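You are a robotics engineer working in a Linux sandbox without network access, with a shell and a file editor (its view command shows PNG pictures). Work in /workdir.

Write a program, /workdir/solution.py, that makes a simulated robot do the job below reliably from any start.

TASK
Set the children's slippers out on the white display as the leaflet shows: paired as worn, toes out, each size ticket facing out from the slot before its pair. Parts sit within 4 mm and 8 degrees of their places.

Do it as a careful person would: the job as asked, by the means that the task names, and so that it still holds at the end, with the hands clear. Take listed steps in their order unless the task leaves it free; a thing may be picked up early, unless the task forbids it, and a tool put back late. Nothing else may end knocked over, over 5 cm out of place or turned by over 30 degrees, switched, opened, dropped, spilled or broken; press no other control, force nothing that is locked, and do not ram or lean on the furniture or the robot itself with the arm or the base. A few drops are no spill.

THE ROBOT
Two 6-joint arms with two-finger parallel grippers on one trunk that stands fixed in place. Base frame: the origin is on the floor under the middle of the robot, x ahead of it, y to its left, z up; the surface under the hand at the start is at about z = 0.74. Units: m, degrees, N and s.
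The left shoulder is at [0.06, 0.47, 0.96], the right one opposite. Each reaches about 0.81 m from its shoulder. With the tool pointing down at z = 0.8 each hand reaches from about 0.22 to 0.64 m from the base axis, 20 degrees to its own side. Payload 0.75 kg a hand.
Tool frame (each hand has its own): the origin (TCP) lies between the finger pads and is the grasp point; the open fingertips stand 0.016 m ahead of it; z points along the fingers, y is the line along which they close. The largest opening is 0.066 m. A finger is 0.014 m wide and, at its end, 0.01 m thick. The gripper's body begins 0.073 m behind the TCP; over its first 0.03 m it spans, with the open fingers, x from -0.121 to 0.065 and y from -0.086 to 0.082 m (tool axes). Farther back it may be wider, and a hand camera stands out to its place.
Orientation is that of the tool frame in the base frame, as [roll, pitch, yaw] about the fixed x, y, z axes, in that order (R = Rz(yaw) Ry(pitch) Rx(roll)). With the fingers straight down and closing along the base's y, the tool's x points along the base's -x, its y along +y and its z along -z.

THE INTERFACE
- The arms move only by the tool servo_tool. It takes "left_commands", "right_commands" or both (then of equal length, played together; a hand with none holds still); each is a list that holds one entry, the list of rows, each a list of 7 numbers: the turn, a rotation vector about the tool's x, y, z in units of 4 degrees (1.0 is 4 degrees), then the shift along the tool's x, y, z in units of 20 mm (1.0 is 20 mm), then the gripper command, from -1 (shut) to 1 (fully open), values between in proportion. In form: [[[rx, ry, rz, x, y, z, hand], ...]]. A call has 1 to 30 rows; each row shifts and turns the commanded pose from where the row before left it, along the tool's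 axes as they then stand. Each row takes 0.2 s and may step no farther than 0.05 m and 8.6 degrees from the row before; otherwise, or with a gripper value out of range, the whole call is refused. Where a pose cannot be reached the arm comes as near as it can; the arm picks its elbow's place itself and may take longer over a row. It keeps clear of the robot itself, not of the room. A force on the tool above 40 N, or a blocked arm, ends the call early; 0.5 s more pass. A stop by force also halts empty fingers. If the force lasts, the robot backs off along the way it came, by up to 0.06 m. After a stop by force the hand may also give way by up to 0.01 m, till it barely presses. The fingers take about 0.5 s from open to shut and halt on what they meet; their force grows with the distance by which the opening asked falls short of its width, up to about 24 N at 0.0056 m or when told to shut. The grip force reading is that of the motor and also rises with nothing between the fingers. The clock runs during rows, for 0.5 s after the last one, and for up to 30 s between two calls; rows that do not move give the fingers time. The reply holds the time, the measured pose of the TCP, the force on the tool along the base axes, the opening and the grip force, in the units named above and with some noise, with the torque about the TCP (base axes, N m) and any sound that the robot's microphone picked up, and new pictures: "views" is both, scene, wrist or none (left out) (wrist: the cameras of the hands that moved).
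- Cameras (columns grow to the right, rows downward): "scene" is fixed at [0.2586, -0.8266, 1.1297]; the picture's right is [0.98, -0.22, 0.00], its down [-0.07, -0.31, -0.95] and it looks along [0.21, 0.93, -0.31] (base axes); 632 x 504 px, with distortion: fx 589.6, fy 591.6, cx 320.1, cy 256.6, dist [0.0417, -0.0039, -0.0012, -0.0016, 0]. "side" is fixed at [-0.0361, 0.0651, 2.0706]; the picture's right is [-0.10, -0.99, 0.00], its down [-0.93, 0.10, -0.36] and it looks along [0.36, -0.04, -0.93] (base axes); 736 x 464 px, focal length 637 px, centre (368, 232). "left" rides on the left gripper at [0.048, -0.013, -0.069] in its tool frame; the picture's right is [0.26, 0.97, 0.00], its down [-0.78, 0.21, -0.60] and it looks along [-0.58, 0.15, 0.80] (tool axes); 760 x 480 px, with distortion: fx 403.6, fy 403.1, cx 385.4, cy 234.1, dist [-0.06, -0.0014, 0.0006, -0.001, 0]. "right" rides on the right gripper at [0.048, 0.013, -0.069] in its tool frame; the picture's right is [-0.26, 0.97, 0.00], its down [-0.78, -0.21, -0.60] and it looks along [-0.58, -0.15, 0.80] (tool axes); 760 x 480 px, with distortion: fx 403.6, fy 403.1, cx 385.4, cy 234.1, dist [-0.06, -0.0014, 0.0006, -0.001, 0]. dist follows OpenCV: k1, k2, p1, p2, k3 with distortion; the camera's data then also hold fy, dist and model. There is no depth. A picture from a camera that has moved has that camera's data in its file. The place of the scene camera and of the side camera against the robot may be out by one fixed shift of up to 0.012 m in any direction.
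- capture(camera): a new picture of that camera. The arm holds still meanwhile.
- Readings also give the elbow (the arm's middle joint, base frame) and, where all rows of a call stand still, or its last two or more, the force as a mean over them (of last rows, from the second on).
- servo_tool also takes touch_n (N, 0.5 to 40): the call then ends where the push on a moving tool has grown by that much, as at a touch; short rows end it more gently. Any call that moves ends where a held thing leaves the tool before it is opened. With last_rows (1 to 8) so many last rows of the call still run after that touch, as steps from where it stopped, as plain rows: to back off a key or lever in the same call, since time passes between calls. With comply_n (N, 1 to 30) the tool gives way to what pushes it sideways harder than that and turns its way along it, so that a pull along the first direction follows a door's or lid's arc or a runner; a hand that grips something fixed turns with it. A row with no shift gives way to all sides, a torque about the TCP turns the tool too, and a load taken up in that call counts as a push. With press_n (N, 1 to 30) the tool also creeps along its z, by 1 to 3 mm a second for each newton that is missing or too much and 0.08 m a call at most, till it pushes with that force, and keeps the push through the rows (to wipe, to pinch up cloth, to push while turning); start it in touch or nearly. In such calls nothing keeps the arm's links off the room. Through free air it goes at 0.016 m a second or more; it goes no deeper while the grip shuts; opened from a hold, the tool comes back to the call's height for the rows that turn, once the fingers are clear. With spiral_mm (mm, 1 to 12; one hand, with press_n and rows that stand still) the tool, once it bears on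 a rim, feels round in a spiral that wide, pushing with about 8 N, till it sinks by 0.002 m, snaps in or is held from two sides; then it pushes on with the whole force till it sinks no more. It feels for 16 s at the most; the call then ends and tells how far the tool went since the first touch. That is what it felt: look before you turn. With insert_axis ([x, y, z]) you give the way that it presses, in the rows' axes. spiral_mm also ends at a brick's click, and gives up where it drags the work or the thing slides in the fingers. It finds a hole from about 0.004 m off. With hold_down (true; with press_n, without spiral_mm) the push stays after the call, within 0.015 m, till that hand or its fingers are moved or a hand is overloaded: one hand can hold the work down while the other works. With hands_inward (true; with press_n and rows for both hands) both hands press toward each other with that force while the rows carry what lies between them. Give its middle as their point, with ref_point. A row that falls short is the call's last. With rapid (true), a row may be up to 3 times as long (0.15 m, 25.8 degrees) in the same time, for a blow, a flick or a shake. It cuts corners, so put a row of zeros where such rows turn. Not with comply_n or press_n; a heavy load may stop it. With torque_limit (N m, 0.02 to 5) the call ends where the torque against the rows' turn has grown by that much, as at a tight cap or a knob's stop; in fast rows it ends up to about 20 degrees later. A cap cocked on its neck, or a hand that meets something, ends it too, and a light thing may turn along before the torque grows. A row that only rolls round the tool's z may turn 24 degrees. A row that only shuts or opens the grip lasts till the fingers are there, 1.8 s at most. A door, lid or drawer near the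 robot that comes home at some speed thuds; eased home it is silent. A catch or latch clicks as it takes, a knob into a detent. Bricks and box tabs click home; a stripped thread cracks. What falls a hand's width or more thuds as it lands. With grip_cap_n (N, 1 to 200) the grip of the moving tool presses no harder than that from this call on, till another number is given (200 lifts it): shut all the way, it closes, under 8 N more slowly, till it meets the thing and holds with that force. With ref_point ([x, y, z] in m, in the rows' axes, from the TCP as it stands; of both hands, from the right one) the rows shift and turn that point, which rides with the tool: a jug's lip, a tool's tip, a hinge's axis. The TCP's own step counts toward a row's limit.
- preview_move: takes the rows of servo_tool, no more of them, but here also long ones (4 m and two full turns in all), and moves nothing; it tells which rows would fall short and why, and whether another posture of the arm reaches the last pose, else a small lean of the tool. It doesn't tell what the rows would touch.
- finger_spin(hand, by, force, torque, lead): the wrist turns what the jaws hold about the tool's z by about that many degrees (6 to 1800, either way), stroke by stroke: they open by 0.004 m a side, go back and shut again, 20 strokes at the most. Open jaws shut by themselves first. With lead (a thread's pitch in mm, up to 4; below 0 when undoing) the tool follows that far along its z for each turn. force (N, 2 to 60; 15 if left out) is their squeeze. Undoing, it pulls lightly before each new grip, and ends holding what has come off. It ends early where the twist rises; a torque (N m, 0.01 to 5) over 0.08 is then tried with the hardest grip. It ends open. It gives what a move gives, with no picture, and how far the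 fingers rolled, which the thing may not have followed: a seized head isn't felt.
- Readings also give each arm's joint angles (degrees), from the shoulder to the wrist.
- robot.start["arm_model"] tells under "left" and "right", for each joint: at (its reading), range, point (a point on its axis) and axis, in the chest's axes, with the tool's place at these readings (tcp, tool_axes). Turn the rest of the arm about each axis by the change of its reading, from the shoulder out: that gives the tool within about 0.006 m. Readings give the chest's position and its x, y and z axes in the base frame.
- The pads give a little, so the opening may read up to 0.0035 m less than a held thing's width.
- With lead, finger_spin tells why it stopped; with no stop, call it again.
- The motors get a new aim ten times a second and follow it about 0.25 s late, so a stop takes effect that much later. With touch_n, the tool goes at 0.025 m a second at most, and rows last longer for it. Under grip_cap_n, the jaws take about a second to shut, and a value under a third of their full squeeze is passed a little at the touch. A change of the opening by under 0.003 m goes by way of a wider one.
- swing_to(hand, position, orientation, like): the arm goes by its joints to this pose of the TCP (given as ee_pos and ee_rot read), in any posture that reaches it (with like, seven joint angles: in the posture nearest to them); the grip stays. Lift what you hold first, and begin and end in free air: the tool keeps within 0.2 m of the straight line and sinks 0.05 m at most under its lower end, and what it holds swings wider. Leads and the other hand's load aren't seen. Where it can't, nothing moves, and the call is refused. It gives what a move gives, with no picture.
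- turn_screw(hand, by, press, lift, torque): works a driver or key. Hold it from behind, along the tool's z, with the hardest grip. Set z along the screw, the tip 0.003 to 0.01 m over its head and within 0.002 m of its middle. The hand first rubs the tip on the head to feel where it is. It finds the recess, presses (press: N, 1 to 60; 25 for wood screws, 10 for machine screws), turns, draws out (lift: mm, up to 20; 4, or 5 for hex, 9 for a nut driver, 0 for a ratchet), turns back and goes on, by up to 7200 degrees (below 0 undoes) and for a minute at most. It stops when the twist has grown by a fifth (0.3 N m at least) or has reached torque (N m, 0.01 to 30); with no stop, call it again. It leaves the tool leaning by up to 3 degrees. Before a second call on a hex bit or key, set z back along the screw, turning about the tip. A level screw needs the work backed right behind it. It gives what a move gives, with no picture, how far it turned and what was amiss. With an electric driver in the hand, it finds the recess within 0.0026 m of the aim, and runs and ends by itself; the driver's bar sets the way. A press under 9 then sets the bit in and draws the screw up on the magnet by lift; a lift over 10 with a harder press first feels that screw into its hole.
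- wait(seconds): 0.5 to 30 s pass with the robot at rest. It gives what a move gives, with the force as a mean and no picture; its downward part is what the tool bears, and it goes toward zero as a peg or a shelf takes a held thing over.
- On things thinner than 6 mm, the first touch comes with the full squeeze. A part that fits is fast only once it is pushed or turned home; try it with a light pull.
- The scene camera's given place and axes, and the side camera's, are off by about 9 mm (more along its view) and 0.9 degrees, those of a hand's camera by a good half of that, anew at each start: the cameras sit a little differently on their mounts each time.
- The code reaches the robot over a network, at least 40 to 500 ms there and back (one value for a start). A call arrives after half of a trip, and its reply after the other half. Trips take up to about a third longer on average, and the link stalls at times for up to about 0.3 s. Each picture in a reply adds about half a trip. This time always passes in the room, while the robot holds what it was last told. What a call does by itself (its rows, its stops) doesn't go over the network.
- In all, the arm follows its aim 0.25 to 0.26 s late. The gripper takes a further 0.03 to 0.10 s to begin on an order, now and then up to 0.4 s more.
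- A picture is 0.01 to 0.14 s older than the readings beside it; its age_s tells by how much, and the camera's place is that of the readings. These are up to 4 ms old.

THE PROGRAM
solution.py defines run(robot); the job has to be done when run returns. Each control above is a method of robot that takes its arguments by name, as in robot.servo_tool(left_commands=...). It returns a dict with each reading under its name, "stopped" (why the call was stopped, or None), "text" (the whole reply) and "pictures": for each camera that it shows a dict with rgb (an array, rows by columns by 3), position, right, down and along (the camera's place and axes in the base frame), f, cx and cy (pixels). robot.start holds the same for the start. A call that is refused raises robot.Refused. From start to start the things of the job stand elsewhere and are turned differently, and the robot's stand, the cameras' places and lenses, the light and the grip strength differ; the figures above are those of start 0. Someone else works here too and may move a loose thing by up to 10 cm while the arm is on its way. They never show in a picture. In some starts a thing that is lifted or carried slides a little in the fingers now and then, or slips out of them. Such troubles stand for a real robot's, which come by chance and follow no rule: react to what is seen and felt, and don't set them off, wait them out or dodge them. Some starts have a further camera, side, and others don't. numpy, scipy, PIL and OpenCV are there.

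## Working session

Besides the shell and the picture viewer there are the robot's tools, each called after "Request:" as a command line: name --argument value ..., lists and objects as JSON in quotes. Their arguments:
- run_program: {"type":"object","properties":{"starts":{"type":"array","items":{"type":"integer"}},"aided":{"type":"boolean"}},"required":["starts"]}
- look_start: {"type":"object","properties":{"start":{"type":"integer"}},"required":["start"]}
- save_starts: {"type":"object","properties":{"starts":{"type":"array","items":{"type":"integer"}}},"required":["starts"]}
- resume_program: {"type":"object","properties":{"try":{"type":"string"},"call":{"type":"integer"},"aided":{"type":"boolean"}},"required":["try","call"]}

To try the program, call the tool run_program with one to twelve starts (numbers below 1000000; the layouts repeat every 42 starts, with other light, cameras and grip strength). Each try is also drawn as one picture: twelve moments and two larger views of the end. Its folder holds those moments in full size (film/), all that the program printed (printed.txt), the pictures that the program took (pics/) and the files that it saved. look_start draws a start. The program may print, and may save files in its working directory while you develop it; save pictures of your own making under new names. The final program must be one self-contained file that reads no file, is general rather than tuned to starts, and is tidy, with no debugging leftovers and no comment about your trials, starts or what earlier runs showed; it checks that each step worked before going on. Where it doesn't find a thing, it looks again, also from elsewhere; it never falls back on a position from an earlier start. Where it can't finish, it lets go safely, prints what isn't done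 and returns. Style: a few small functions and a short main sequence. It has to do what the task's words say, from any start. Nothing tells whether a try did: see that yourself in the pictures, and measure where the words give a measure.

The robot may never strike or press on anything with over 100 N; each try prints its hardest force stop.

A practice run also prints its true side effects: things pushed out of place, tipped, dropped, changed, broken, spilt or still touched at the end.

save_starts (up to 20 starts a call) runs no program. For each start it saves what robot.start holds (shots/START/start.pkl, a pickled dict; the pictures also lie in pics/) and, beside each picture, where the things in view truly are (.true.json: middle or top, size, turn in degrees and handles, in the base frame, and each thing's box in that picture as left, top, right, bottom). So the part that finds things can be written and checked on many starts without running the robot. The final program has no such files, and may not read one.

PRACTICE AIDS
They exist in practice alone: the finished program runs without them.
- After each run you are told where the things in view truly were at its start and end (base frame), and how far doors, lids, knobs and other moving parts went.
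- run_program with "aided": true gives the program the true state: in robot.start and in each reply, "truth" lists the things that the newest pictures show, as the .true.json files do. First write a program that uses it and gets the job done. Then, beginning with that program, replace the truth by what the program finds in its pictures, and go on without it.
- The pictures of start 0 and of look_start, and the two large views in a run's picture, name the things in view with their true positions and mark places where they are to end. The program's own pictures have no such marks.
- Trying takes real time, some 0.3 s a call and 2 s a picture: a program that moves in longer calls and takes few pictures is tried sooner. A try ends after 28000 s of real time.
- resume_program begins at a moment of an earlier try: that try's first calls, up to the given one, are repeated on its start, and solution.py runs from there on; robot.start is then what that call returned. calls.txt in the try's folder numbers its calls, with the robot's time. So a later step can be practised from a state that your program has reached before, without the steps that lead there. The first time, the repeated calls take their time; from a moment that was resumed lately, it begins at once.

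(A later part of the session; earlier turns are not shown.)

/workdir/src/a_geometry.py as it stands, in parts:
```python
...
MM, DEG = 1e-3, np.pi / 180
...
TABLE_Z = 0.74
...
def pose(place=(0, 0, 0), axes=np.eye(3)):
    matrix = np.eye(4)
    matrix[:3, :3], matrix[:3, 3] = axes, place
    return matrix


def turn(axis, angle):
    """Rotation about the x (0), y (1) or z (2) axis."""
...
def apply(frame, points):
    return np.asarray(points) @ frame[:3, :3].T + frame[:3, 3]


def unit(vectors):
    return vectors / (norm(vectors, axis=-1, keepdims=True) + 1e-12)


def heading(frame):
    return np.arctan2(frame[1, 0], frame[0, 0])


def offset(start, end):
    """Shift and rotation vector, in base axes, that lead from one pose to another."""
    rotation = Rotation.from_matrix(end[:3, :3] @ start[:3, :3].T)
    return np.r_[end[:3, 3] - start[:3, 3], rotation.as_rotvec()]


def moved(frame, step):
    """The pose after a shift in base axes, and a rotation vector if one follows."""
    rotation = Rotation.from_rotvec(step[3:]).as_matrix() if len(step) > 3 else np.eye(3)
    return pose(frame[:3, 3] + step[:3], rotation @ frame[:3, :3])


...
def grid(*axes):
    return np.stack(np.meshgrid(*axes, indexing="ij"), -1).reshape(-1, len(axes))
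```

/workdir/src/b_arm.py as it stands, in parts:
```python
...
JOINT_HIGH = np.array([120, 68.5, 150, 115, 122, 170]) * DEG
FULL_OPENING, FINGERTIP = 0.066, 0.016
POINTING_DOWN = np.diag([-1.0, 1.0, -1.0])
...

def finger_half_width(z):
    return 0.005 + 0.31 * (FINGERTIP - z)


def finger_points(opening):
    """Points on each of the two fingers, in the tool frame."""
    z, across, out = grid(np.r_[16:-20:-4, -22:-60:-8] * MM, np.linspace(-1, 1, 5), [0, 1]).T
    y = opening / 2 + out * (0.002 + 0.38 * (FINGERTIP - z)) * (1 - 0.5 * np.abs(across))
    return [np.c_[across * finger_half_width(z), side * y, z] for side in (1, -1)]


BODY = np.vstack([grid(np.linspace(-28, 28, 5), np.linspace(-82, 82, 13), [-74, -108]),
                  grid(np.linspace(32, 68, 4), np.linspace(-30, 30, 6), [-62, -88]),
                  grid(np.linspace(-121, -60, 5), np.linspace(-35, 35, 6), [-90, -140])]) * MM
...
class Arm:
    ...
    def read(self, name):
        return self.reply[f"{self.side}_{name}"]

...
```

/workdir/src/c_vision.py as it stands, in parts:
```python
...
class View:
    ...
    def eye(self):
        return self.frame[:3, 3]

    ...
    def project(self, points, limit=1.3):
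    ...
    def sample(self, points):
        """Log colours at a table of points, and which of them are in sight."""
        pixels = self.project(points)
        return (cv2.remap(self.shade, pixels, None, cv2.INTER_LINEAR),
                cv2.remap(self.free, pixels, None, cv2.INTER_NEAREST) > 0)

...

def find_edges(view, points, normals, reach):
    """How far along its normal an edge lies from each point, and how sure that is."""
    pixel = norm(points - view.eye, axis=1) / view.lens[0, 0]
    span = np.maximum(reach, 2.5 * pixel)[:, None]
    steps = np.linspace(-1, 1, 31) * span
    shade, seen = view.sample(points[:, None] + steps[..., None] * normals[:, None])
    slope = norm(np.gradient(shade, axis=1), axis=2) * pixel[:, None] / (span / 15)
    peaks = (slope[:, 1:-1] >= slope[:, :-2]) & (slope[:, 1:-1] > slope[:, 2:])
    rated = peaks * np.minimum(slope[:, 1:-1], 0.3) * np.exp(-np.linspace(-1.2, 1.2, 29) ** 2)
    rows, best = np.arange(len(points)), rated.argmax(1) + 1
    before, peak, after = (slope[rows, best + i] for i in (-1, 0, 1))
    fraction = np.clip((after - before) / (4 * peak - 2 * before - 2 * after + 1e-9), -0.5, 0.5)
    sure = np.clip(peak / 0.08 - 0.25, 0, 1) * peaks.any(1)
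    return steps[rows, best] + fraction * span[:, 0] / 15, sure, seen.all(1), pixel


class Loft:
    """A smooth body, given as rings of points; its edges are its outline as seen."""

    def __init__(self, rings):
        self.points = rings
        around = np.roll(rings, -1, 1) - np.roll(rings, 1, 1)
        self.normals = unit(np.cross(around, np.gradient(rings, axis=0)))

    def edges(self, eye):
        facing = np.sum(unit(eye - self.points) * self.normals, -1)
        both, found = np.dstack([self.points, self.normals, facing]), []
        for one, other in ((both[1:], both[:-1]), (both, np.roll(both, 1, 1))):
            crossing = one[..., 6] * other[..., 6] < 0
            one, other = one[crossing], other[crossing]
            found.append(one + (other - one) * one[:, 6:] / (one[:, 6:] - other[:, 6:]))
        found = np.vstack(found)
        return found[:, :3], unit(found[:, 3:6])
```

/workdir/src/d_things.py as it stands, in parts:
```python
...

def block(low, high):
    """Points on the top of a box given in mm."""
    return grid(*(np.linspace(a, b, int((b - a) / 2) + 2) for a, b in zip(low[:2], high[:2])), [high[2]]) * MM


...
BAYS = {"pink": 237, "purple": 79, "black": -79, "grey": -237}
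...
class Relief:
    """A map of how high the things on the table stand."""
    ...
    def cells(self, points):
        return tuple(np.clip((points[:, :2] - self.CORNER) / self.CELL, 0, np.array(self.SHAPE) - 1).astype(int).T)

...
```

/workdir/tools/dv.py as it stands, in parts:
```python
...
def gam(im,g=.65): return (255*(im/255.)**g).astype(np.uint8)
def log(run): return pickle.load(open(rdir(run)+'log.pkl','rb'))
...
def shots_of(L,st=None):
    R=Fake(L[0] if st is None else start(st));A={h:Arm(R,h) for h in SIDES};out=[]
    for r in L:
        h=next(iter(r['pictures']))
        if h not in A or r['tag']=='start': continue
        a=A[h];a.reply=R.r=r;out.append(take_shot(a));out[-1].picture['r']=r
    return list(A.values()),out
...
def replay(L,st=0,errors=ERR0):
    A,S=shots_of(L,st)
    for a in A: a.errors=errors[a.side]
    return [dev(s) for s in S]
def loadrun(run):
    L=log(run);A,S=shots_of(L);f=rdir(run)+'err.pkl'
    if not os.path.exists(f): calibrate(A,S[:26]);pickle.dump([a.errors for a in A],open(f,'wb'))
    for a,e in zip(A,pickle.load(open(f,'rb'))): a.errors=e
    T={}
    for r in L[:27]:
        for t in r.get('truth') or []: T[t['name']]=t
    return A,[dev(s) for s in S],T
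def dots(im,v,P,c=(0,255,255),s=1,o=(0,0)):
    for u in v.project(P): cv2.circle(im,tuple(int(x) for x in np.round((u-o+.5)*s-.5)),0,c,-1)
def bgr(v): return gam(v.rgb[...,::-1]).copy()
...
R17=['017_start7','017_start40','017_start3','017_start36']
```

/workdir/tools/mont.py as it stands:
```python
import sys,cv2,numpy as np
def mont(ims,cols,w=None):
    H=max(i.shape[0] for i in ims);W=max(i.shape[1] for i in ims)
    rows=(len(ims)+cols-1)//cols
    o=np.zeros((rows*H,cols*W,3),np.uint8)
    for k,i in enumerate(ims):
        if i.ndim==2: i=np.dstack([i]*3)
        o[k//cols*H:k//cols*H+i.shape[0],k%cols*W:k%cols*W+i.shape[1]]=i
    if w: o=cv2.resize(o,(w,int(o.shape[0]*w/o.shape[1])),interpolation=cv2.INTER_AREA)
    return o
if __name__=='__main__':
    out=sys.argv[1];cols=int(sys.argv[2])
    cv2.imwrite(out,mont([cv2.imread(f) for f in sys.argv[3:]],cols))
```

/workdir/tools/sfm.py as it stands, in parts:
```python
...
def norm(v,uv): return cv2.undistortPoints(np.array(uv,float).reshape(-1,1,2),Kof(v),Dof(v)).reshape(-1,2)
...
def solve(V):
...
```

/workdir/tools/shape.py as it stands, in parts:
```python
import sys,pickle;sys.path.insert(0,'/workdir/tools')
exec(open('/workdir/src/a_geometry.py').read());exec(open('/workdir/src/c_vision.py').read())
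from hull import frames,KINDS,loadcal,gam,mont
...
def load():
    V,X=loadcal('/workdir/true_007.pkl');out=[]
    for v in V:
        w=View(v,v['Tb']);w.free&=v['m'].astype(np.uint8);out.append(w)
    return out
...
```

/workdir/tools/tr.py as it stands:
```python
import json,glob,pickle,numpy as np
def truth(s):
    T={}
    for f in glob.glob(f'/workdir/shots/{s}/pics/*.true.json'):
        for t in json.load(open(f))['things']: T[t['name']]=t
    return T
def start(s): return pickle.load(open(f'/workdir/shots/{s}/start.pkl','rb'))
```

```bash
cd /workdir; python3 - <<'E'
s=open('/workdir/src/b_arm.py').read()
a=s.index('def finger_half_width');b=s.index('BODY =')
s=s[:a]+'''def finger_points(opening):
    """Points on each of the two fingers, in the tool frame."""
    back, across, out = grid(np.r_[0:36:4, 40:80:8] * MM, np.linspace(-1, 1, 5), [0, 1]).T
    x = 0.002 + 0.07 * back + across * (0.0045 + 0.26 * back)
    y = opening / 2 + 0.001 + out * (0.0035 + 0.38 * back * (1 - 0.55 * np.abs(across)))
    return [np.c_[x, side * y, FINGERTIP - back] for side in (1, -1)]


'''+s[b:]
s=s.replace('0.066, 0.016','0.066, 0.018')
open('/workdir/src/b_arm.py','w').write(s)
E
rm runs/017*/err.pkl; python3 - <<'E'
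exec(open('/workdir/tools/dv.py').read())
ims=[]
for run,ks in zip(R17,[(5,12),(1,24),(2,22),(11,14)]):
    A,V,T=loadrun(run)
    for k in ks:
        v=V[k];im=v.rgb[...,::-1].copy();im[cv2.Canny(v.free*255,50,100)>0]=(0,255,255);ims.append(im)
out(ims,2,1520)
E
```

```text
(no output)
```

View /workdir/v/a.png

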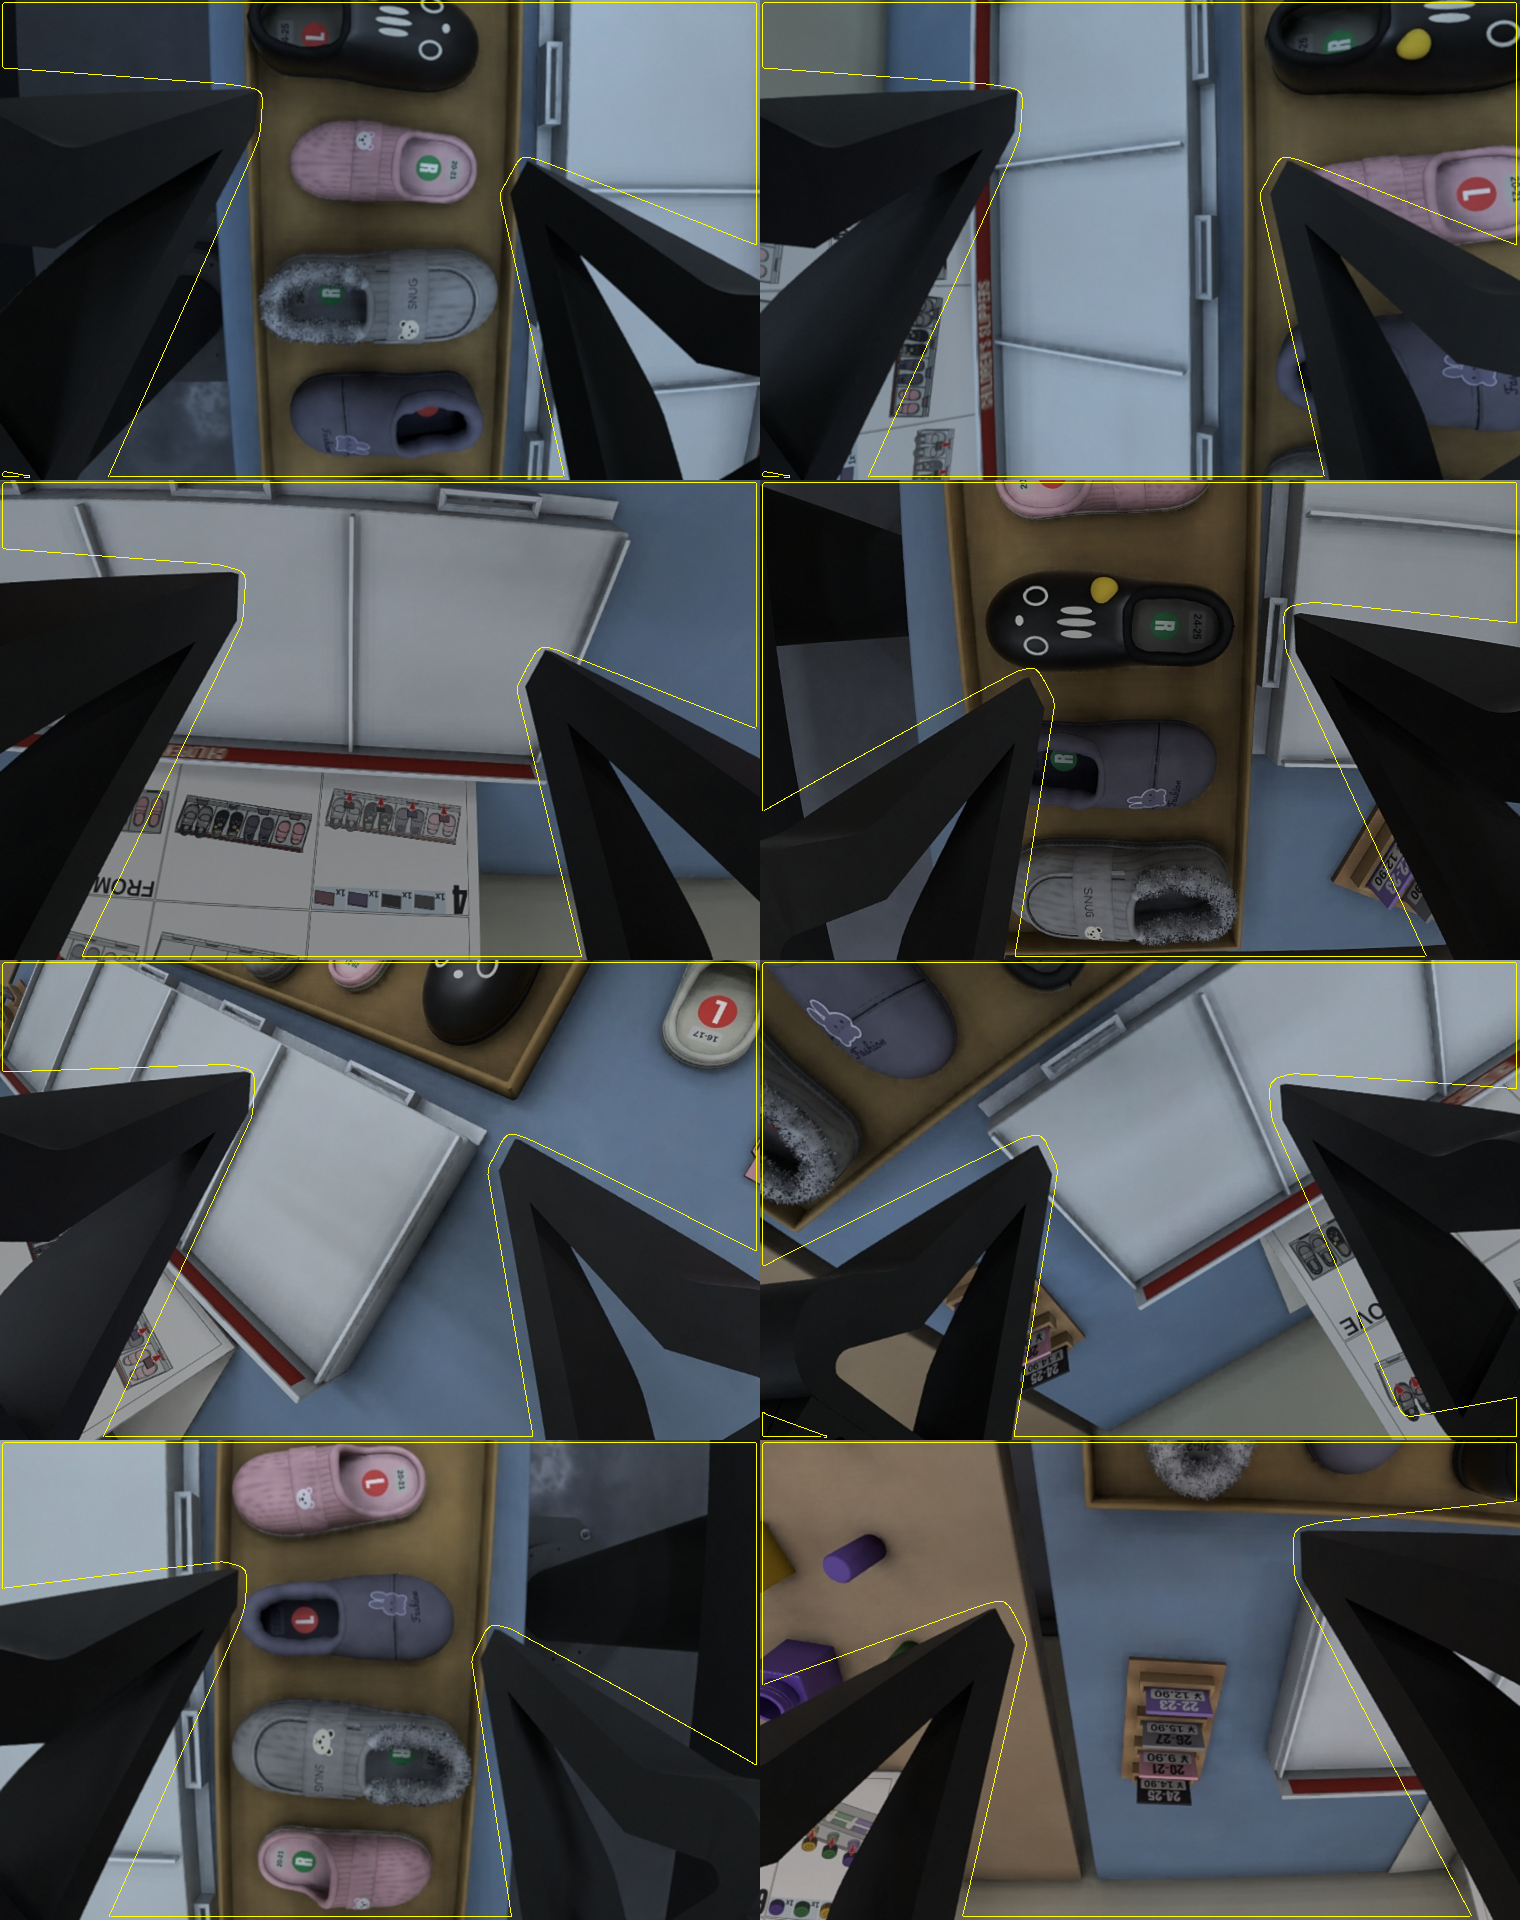

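```bash
cd /workdir
python3 - <<'E'
s=open('/workdir/src/c_vision.py').read()
a=s.index('def find_edges');b=s.index('class Loft')
s=s[:a]+'''def find_edges(view, points, normals, reach, darker=False):
    """How far along its normal an edge lies from each point, and how sure that is.

    With darker, only those edges count that turn darker along the normal.
    """
    pixel = norm(points - view.eye, axis=1) / view.lens[0, 0]
    span = np.maximum(reach, 2.5 * pixel)[:, None]
    steps = np.linspace(-1, 1, 31) * span
    shade, seen = view.sample(points[:, None] + steps[..., None] * normals[:, None])
    change = np.gradient(shade, axis=1)
    slope = (np.maximum(-change[..., :2].sum(2), 0) if darker else norm(change, axis=2)) * pixel[:, None] / (span / 15)
    peaks = (slope[:, 1:-1] >= slope[:, :-2]) & (slope[:, 1:-1] > slope[:, 2:])
    rated = peaks * np.minimum(slope[:, 1:-1], 0.3) * np.exp(-np.linspace(-1.2, 1.2, 29) ** 2)
    rows, best = np.arange(len(points)), rated.argmax(1) + 1
    before, peak, after = (slope[rows, best + i] for i in (-1, 0, 1))
    fraction = np.clip((after - before) / (4 * peak - 2 * before - 2 * after + 1e-9), -0.5, 0.5)
    sure = np.clip(peak / 0.08 - 0.25, 0, 1) * peaks.any(1)
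    return steps[rows, best] + fraction * span[:, 0] / 15, sure, seen.all(1), pixel


'''+s[b:]
s=s.replace('''its edges are its outline as seen."""
''','''its edges are its outline as seen."""
    bright = False
''')
s+='''

class Wire:
    """Straight edges, given as lines through corners in mm. A bright face lies to their left."""

    def __init__(self, lines, step, bright=True):
        self.bright, points, ways = bright, [], []
        for line in lines:
            for start, end in zip(np.array(line[:-1]) * MM, np.array(line[1:]) * MM):
                count = int(norm(end - start) / (step * MM)) + 2
                points.append(start + (np.arange(count)[:, None] + 0.5) / count * (end - start))
                ways.append(np.tile(unit(end - start), (count, 1)))
        self.points, self.ways = np.vstack(points), np.vstack(ways)

    def edges(self, eye):
        return self.points, unit(np.cross(self.ways, eye - self.points))


def edge_misses(shape, frame, views, reach, relief):
    """For each edge point in sight: place, normal, distance to the edge seen, sureness, pixel size."""
    found = [np.zeros((0, 9))]
    for view in views:
        points, normals = shape.edges(apply(inv(frame), view.eye))
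        points, normals = apply(frame, points), normals @ frame[:3, :3].T
        shown = view.sample(points[None])[1][0]
        if relief is not None:
            shown[shown] = relief.in_sight(points[shown], view.eye)
        if shown.any():
            miss, sure, seen, pixel = find_edges(view, points[shown], normals[shown], reach, shape.bright)
            found.append(np.c_[points[shown], normals[shown], miss, sure, pixel][seen])
    return np.vstack(found)


Fit = namedtuple("Fit", "frame support count")
STANDING = np.r_[0.02, 0.02, 0.0007, 0.2 * DEG, 0.2 * DEG, 20 * DEG]
LOOSE = np.r_[0.02, 0.02, 0.01, np.full(3, 15 * DEG)]


def fit(shape, start, views, reaches, relief=None, spread=STANDING):
    """Moves a shape onto its edges, sought within each of the reaches (mm) in turn.

    Spread tells how freely it shifts and turns; support is the share of its edges that are met.
    """
    frame = start
    for reach in reaches:
        found = edge_misses(shape, frame, views, reach * MM, relief)
        points, normals, (miss, sure, pixel) = found[:, :3], found[:, 3:6], found[:, 6:].T
        slopes = np.c_[normals, np.cross(points - frame[:3, 3], normals)] * spread
        step, gone = np.zeros(6), offset(start, frame) / spread
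        for _ in range(4):
            weighted = slopes.T * sure / ((0.3 * reach * MM + pixel) ** 2 + (miss - slopes @ step) ** 2) / 8
            step = np.linalg.solve(weighted @ slopes + np.eye(6), weighted @ miss - gone)
        frame = moved(frame, step * spread)
    met = sure * np.exp(-((miss - slopes @ step) / (0.7 * MM + pixel)) ** 2)
    return Fit(frame, met.sum() / (len(met) + 10), len(met))
'''
open('/workdir/src/c_vision.py','w').write(s)
s=open('/workdir/src/d_things.py').read()
s+='''
    def in_sight(self, points, eye):
        along = points[:, None] + unit(eye - points)[:, None] * np.arange(0.005, 0.11, 0.005)[:, None]
        along = along.reshape(-1, 3)
        return (along[:, 2] > self.tight[self.cells(along)] - 0.001).reshape(len(points), 21).all(1)
'''
s=s.replace('''def block(low''','''def rim(low, high, z):
    """The line round a level rectangle, counterclockwise."""
    return [(*low, z), (high[0], low[1], z), (*high, z), (low[0], high[1], z), (*low, z)]


def block(low''')
open('/workdir/src/d_things.py','w').write(s)
E
cat > /tmp/d.py <<'E'
exec(open('/workdir/tools/dv.py').read())
from scipy.optimize import least_squares
N='deck divz divw div0 div1 pitch end slotz sx0 sx1 sy ix0 ix1 iy spitch back backz redlo redhi redy lipx lipz'.split()
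p0=dict(deck=30,divz=38,divw=1.5,div0=5,div1=180,pitch=158,end=317.5,slotz=17,sx0=-12.4,sx1=0,sy=30,ix0=-8.7,ix1=-4,iy=26.1,spitch=158,back=185,backz=59,redlo=41,redhi=56,redy=312,lipx=-12.4,lipz=4)
def lines(p):
    g=type('G',(),dict(zip(N,p)));L=[]
    for k in range(-2,3): L.append(rim((g.div0,k*g.pitch-g.divw),(g.div1,k*g.pitch+g.divw),g.divz))
    for k in (-1.5,-.5,.5,1.5):
        y=k*g.spitch;L+=[rim((g.sx0,y-g.sy),(g.sx1,y+g.sy),g.slotz)[2:]+[(g.sx1,y-g.sy,g.slotz)],rim((g.ix0,y-g.iy),(g.ix1,y+g.iy),g.slotz)[::-1]]
    L.append([(0,g.end,g.deck),(0,-g.end,g.deck)])
    L.append([(g.back,-g.redy,g.redlo),(g.back,g.redy,g.redlo),(g.back,g.redy,g.redhi),(g.back,-g.redy,g.redhi),(g.back,-g.redy,g.redlo)])
    L.append([(g.back+5,-g.end,g.backz),(g.back+5,g.end,g.backz)])
    L.append([(g.lipx,g.end,g.lipz),(g.lipx,-g.end,g.lipz)])
    return L
p=np.array([p0[k] for k in N],float);P0=p.copy()
cnt=[int(norm(np.subtract(b,a))/3)+2 for l in lines(p) for a,b in zip(l[:-1],l[1:])]
def pts(p):
    S=[(np.array(a),np.array(b)) for l in lines(p) for a,b in zip(l[:-1],l[1:])]
    return np.vstack([a+(np.arange(c)[:,None]+.5)/c*(b-a) for (a,b),c in zip(S,cnt)])*MM,np.vstack([np.tile(unit(b-a),(c,1)) for (a,b),c in zip(S,cnt)])
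disp=np.load('/workdir/disp.npy');D=[]
sets=[(loadrun(r)[1],disp[int(r[9:])]) for r in R17]+[(replay(log('016'))+replay(log('015')),disp[0])]
for V,d in sets:
    W=Wire(lines(p),6);best=max((fit(W,pose([d[0]-.095+dx,d[1]+dy,.74],turn(2,d[2]*DEG)),V,(8,5,3)) for dx in(-.01,0,.01) for dy in (-.01,0,.01)),key=lambda f:f.support)
    f=fit(W,best.frame,V,(3,2,1.5),spread=LOOSE);print(d,f.frame[:3,3]*1e3,Rotation.from_matrix(f.frame[:3,:3]).as_rotvec()/DEG,f.support,f.count);D.append(f.frame)
for reach in (2.5,2,1.5,1.2,1.2):
    P,Wy=pts(p);B=np.array([(pts(p+e)[0]-P) for e in np.eye(len(p))]);A=[];b=[];w=[]
    for k,((V,d),F) in enumerate(zip(sets,D)):
        rel=Relief([apply(F,block((2,-317),(185,317,29))),apply(F,block((186,-317),(190,317,57)))])
        for v in V:
            Q=apply(F,P);n=unit(np.cross(Wy@F[:3,:3].T,v.eye-Q));o,sure,seen,px=find_edges(v,Q,n,reach*MM,True);ok=seen&(sure>0)&(px<.0008)&rel.in_sight(Q,v.eye)
            J=np.zeros((ok.sum(),len(p)+30));J[:,:len(p)]=np.einsum('kni,ni->nk',B[:,ok],(n@F[:3,:3])[ok]);J[:,len(p)+6*k:len(p)+6*k+6]=np.c_[n,np.cross(Q-F[:3,3],n)][ok]
            A.append(J);b.append(o[ok]);w.append((sure/(px+.0002)**2)[ok])
    A=np.vstack(A);b=np.concatenate(b);w=np.concatenate(w);x=np.zeros(A.shape[1]);pr=np.r_[np.full(len(p),1.),np.zeros(30)];pr[0]=1e8
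    for _ in range(6):
        ww=w/(1+((b-A@x)/.0005)**2);x=np.linalg.solve((A.T*ww)@A+np.diag(pr),(A.T*ww)@b-pr*np.r_[p-P0,np.zeros(30)])
    p+=x[:len(p)];D=[moved(F,x[len(p)+6*k:len(p)+6*k+6]) for k,F in enumerate(D)]
print(dict(zip(N,p.round(2).tolist())),np.median(abs(b-A@x)));print([F[:3,3]*1e3 for F in D])
pickle.dump(D,open('/workdir/disp17.pkl','wb'))
ims=[]
for (V,d),F in zip(sets,D):
    c=[(norm(apply(F,[-.006,y*MM,.017])-v.eye),i,y) for i,v in enumerate(V) for y in BAYS.values() if v.sample(apply(F,np.array([[[-.006,(y+s)*MM,.017] for s in(-35,0,35)]])))[1].all()]
    for _,i,y in sorted(c)[:2]:
        v=V[i];u=v.project(apply(F,[-.006,y*MM,.017])).astype(int);o=np.clip(u-[125,70],0,[510,340]);im=cv2.resize(bgr(v)[o[1]:o[1]+140,o[0]:o[0]+250],None,fx=3,fy=3,interpolation=cv2.INTER_CUBIC);dots(im,v,apply(F,Wire(lines(p),1).points),s=3,o=o);ims.append(im)
out(ims,2,1500)
E
python3 /tmp/d.py
```

```text
[0.64 0.12 0.  ] [537.46 126.73 740.37] [-0.2   0.74 -0.37] 0.5615082898217342 6361
[ 0.59  0.2  -0.5 ] [491.69 181.29 741.61] [ 0.2  -0.51 -0.33] 0.27427816248632847 5748
[ 0.59  0.08 -0.5 ] [512.59  72.85 737.45] [ 0.32  0.41 -0.28] 0.8845870469436296 7154
[ 0.66  0.09 -0.5 ] [563.83  70.53 738.41] [ 0.19  0.07 -0.37] 0.8543537639275373 6458
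[0.59 0.07 0.5 ] [509.28  76.13 742.47] [-0.4  -0.74  0.68] 0.5936707290932726 6301
{'deck': 30.0, 'divz': 37.84, 'divw': 1.24, 'div0': 2.59, 'div1': 184.15, 'pitch': 158.08, 'end': 317.5, 'slotz': 19.01, 'sx0': -12.72, 'sx1': -0.0, 'sy': 30.02, 'ix0': -9.42, 'ix1': -4.6, 'iy': 25.99, 'spitch': 157.76, 'back': 181.63, 'backz': 59.68, 'redlo': 42.32, 'redhi': 57.84, 'redy': 311.44, 'lipx': -12.37, 'lipz': 4.82} 0.00021829236800721685
[array([536.41, 126.47, 741.78]), array([492.14, 179.73, 741.75]), array([513.22,  72.91, 736.57]), array([563.96,  70.38, 737.72]), array([510.47,  77.67, 742.3 ])]
```

View /workdir/v/a.png

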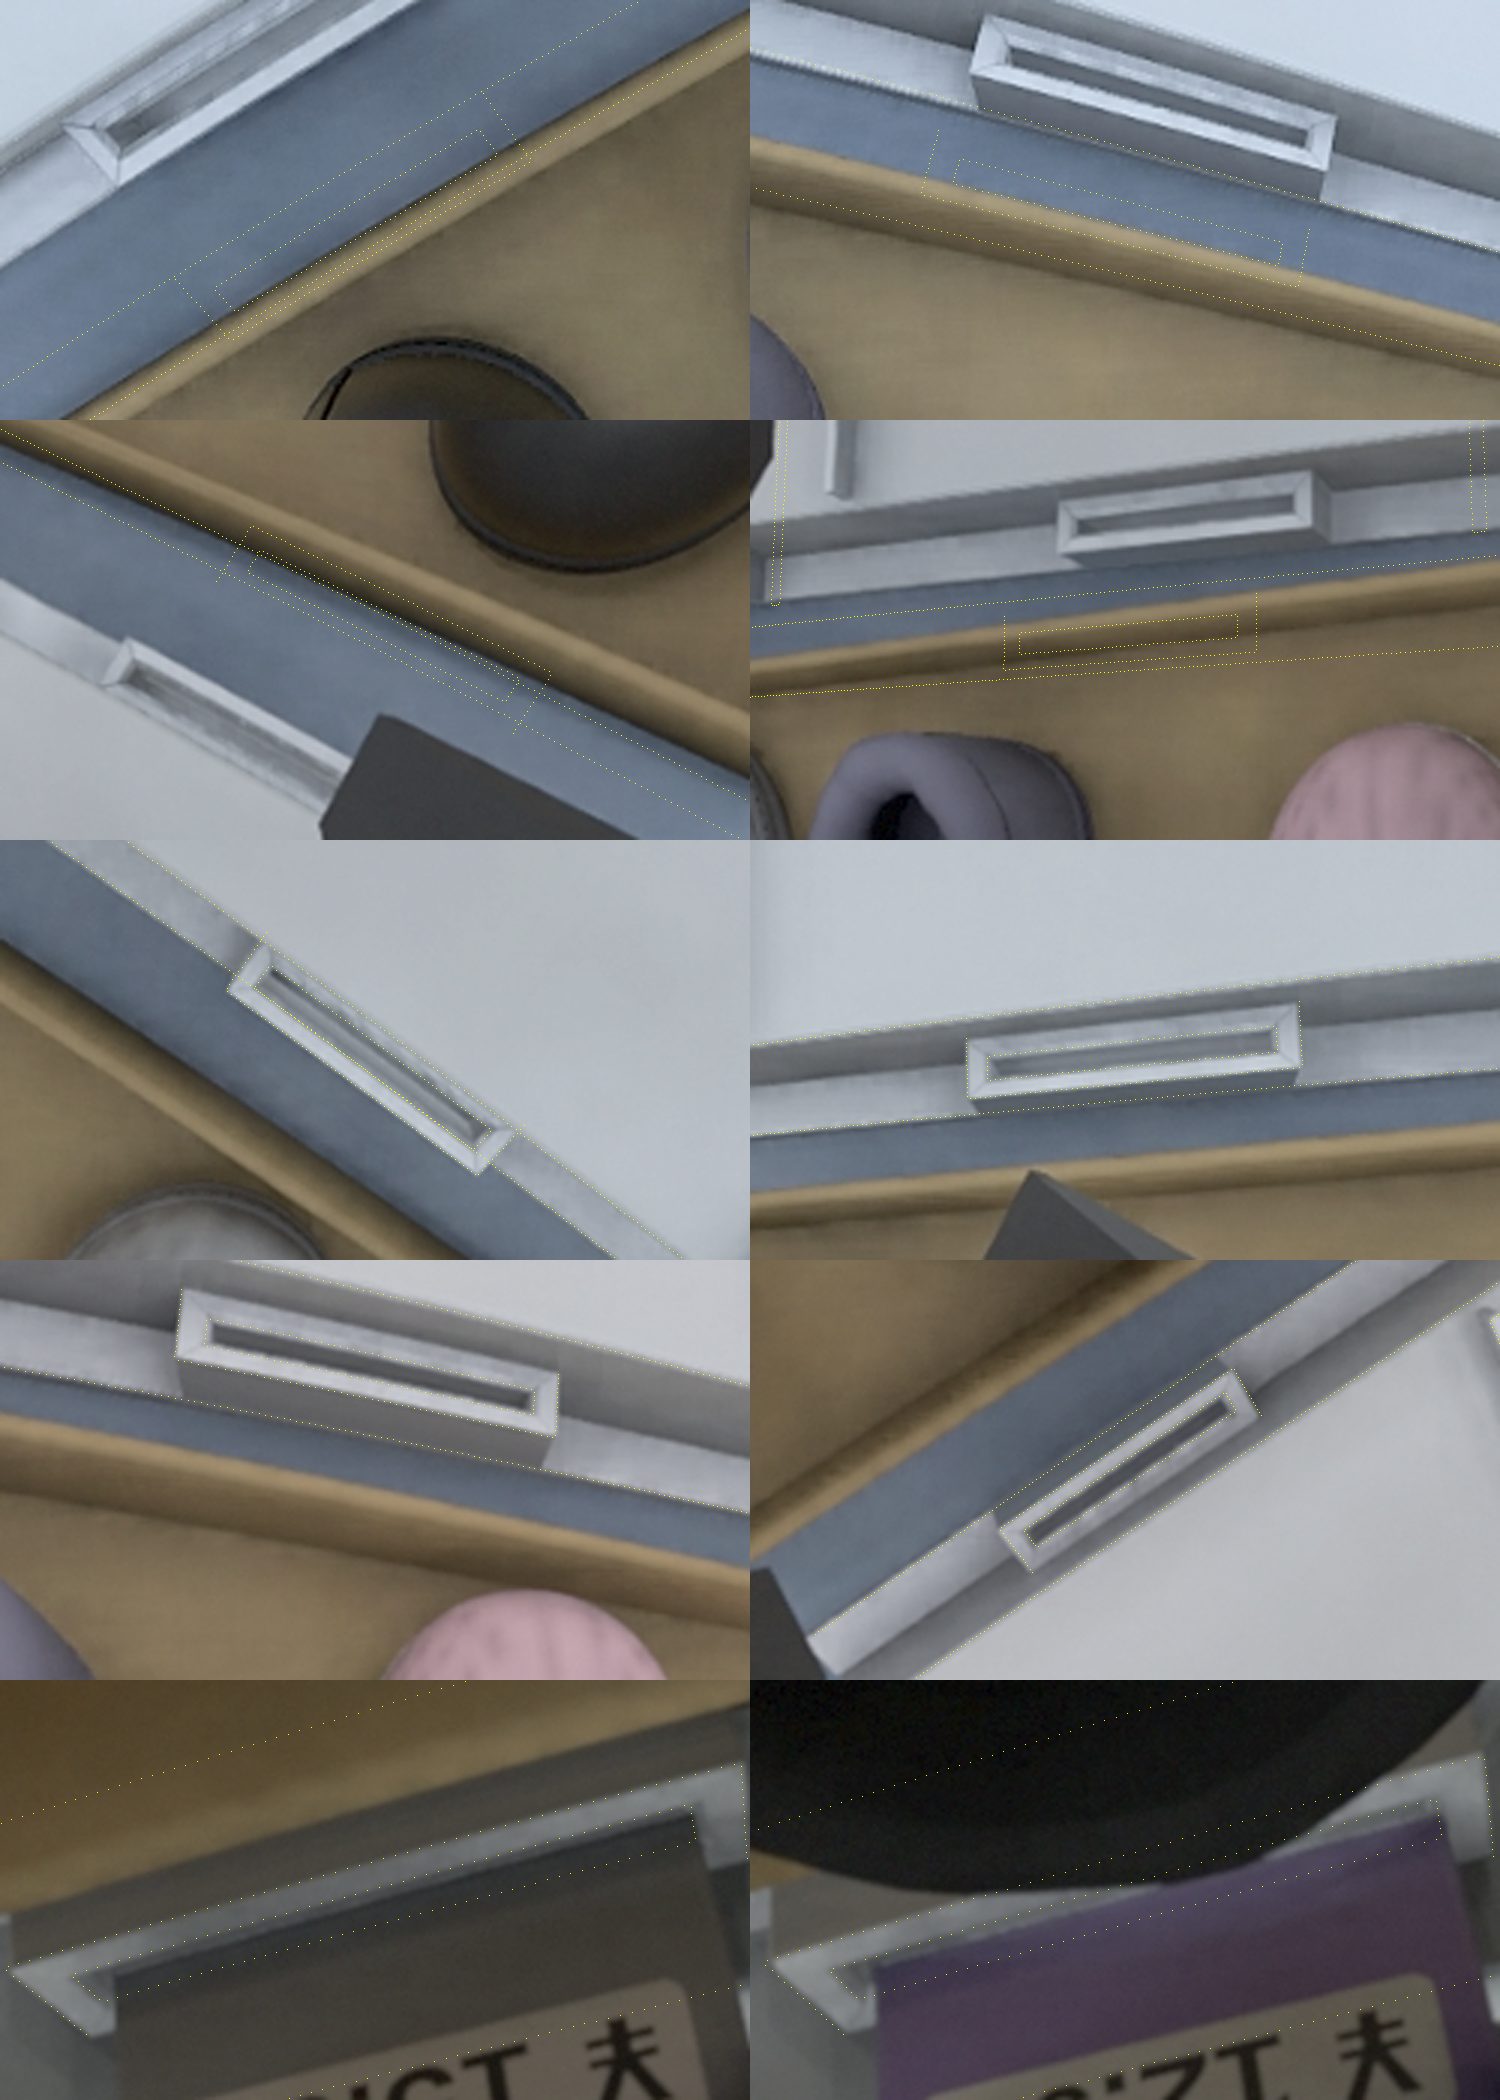

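```bash
cd /workdir; cat >> src/c_vision.py <<'E'


MAP_CELL, MAP_X, MAP_Y = 0.004, np.arange(0.2, 0.9, 0.004), np.arange(-0.68, 0.68, 0.004)


def mosaic(views, z):
    """The table from above: what most of the steep views show at this height."""
    points = grid(MAP_X, MAP_Y, [z]).reshape(len(MAP_X), len(MAP_Y), 3)
    layers = []
    for view in views:
        shade, seen = view.sample(points)
        layers.append(np.where((seen & (unit(view.eye - points)[..., 2] > 0.6))[..., None], shade, np.inf))
    layers = np.sort(layers, axis=0)
    middle = np.take_along_axis(layers, np.isfinite(layers).sum(0, keepdims=True) // 2, 0)[0]
    return np.where(np.isfinite(middle), middle, np.median(middle[np.isfinite(middle[..., 0])], axis=0))


def search(picture, patches, yaws):
    """The place on the table where a mosaic best shows a pattern.

    Each patch is two corners in mm, and weights for the mean log colour between them.
    """
    best, reach = (-np.inf, None), np.arange(-110, 111) * MAP_CELL / MM
    for yaw in yaws:
        spots = (grid(reach, reach) @ turn(2, yaw)[:2, :2]).reshape(len(reach), len(reach), 2)
        masks = [np.all((spots >= low) & (spots < high), axis=2) for low, high, _ in patches]
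        kernel = sum(mask[..., None] * np.array(patch[2]) / mask.sum() for mask, patch in zip(masks, patches))
        score = sum(cv2.filter2D(picture[..., k], -1, kernel[..., k], borderType=cv2.BORDER_REPLICATE) for k in range(3))
        i, j = np.unravel_index(score.argmax(), score.shape)
        if score[i, j] > best[0]:
            best = score[i, j], pose([MAP_X[i], MAP_Y[j], TABLE_Z], turn(2, yaw))
    return best[1]
E
cat > /tmp/e.py <<'E'
exec(open('/workdir/tools/dv.py').read())
def framed(half,band,w,mid=(0,0)):
    (a,b),w=half,np.array(w,float)
    P=[((-a,-b),(a,b),4*w),((-a-band,-b),(-a,b),-w),((a,-b),(a+band,b),-w),((-a,-b-band),(a,-b),-w),((-a,b),(a,b+band),-w)]
    return [(np.add(l,mid),np.add(h,mid),w) for l,h,w in P]
DP=framed((92,317),24,(1,0,0),(92,0))+framed((8,312),16,(1,-1,0),(196,0))
TP=framed((97,400),16,(1,0,-1));HP=framed((72,40),16,(1,0,-1))
ims=[];out_={}
for run in R17:
    A,V,T=loadrun(run);t=time.time();M=mosaic(V,.77);M2=mosaic(V,.755);t1=time.time()-t
    d=search(M,DP,np.arange(-6,7,1.5)*DEG);tr=search(M2,TP,np.arange(-6,7,1)*DEG);h=search(M2,HP,np.arange(-90,90,6)*DEG)
    print(t1,time.time()-t,d[:2,3]*1e3,heading(d)/DEG,'tray',tr[:2,3]*1e3,heading(tr)/DEG,T['long carton tray']['centre'],T['long carton tray']['yaw'],'hold',h[:2,3]*1e3,heading(h)/DEG,T['ticket holder']['centre'],T['ticket holder']['yaw'])
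    out_[run]=d
    ims.append(cv2.resize(gam(np.clip(np.exp(M2)-15,0,255))[::-1,::-1,::-1],None,fx=2,fy=2))
out(ims,2,1360);pickle.dump(out_,open('/tmp/seed.pkl','wb'))
E
python3 /tmp/e.py
```

```text
1.2116270065307617 4.134645700454712 [572. 132.] 0.0 tray [428.  64.] 0.0 [0.428, 0.06, 0.753] -91.0 hold [ 620. -288.] -12.0 [0.627, -0.288, 0.75] -101.0
1.0709125995635986 4.1407248973846436 [528. 172.] 0.0 tray [392.  88.] 2.0 [0.387, 0.093, 0.753] -87.0 hold [ 652. -252.] -24.0 [0.662, -0.245, 0.75] -112.0
1.1098177433013916 4.507897615432739 [516.  68.] 0.0 tray [384.   0.] 0.0 [0.387, -0.001, 0.753] -89.0 hold [ 664. -364.] -6.0 [0.678, -0.359, 0.75] -99.0
0.8777084350585938 3.8411316871643066 [576.  72.] 0.0 tray [432.   4.] -2.0 [0.434, 0.006, 0.753] -92.0 hold [ 700. -348.] -6.0 [0.714, -0.341, 0.75] -95.0
```

View /workdir/v/a.png

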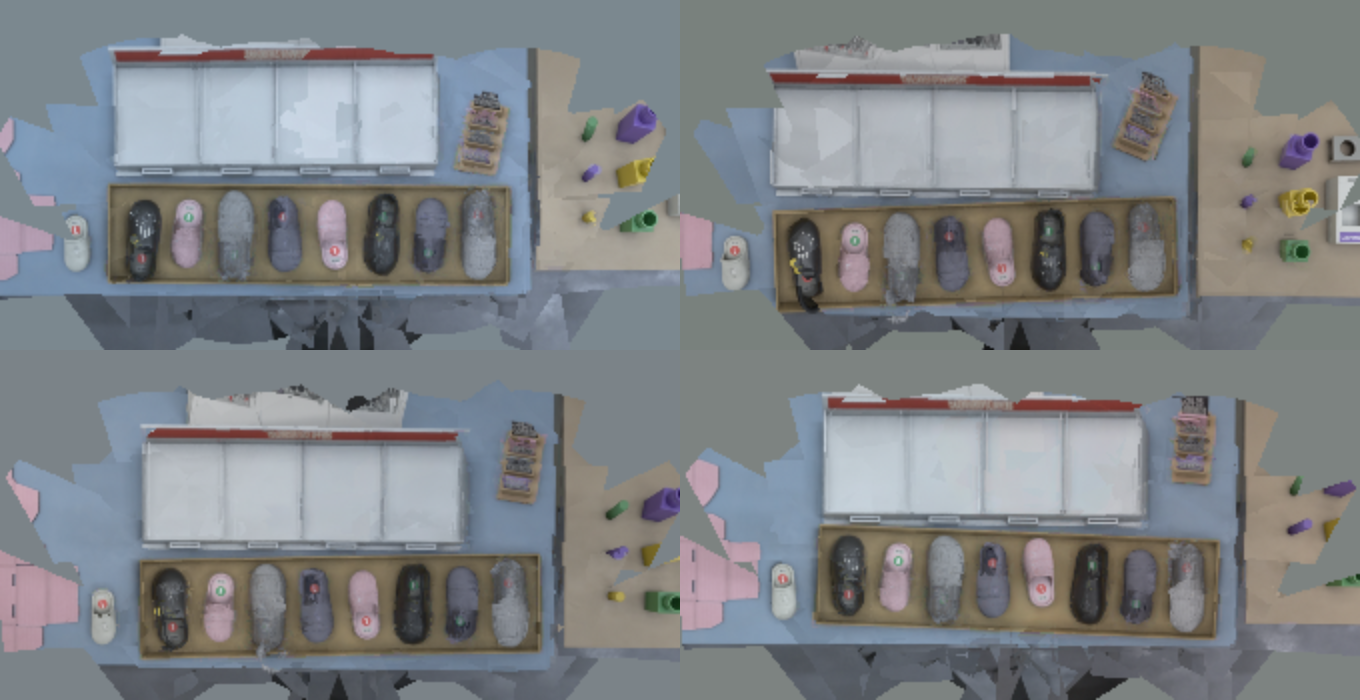

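```bash
cd /workdir; python3 - <<'E'
s=open('/tmp/d.py').read()
s=s.replace("lipx lipz'","lipx lipz iz'").replace("lipz=4)","lipz=4,iz=16)").replace("(g.ix1,y+g.iy),g.slotz)","(g.ix1,y+g.iy),g.iz)").replace('slotz=17','slotz=18.5').replace('back=185','back=182').replace('div0=5','div0=2')
s=s.replace("sets=[(loadrun(r)[1],disp[int(r[9:])]) for r in R17]+[(replay(log('016'))+replay(log('015')),disp[0])]","""SE=pickle.load(open('/tmp/seed.pkl','rb'));A0,S0=shots_of([r for r in log('007')[1:] if r['pictures']],0)
for a in A0: a.errors=ERR0[a.side]
sets=[(loadrun(r)[1],[SE[r][0,3]+.088,SE[r][1,3],0]) for r in R17]+[([dev(s) for s in S0[::2]],[.603,.079,.6])]""")
s=s.replace("for _,i,y in sorted(c)[:2]:","for _,i,y in sorted(c)[:1]:").replace("out(ims,2,1500)","""V=replay(log('016'));F=D[-1]
for i,v in enumerate(V):
    for y in BAYS.values():
        if norm(apply(F,[-.006,y*MM,.017])-v.eye)<.15 and v.sample(apply(F,np.array([[[-.006,y*MM,.017]]])))[1].all() and len(ims)<8 and i%2:
            im=bgr(v);dots(im,v,apply(F,Wire(lines(p),.5).points));ims.append(im[:420,:750])
out(ims,2,1500)""")
open('/tmp/d.py','w').write(s)
E
python3 /tmp/d.py
```

```text
[np.float64(0.6600000000000003), np.float64(0.13200000000000067), 0] [563.14 125.92 738.55] [-0.14 -0.61  0.15] 0.8888523998017428 5937
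[np.float64(0.6160000000000002), np.float64(0.1720000000000007), 0] [518.49 168.11 739.03] [-0.02 -0.74 -0.64] 0.879261572399612 6109
[np.float64(0.6040000000000002), np.float64(0.06800000000000062), 0] [513.11  72.88 736.99] [ 0.34 -0.39 -0.28] 0.8655750597398056 7144
[np.float64(0.6640000000000003), np.float64(0.07200000000000062), 0] [564.41  70.58 737.87] [ 0.24 -0.73 -0.35] 0.8390483888394746 6426
[0.603, 0.079, 0.6] [508.48  83.3  742.5 ] [-0.19  0.38  0.19] 0.4234372610842969 23668
{'deck': 30.0, 'divz': 37.92, 'divw': 1.3, 'div0': 2.16, 'div1': 179.54, 'pitch': 158.05, 'end': 317.5, 'slotz': 19.08, 'sx0': -12.63, 'sx1': -0.0, 'sy': 29.99, 'ix0': -9.19, 'ix1': -4.7, 'iy': 25.88, 'spitch': 157.97, 'back': 180.13, 'backz': 61.35, 'redlo': 45.06, 'redhi': 60.47, 'redy': 311.87, 'lipx': -12.54, 'lipz': 4.5, 'iz': 18.46} 0.00018876278234933054
[array([563.05, 125.87, 738.35]), array([518.62, 168.14, 738.36]), array([513.23,  72.91, 736.69]), array([564.14,  70.39, 737.69]), array([509.59,  82.63, 741.84])]
```

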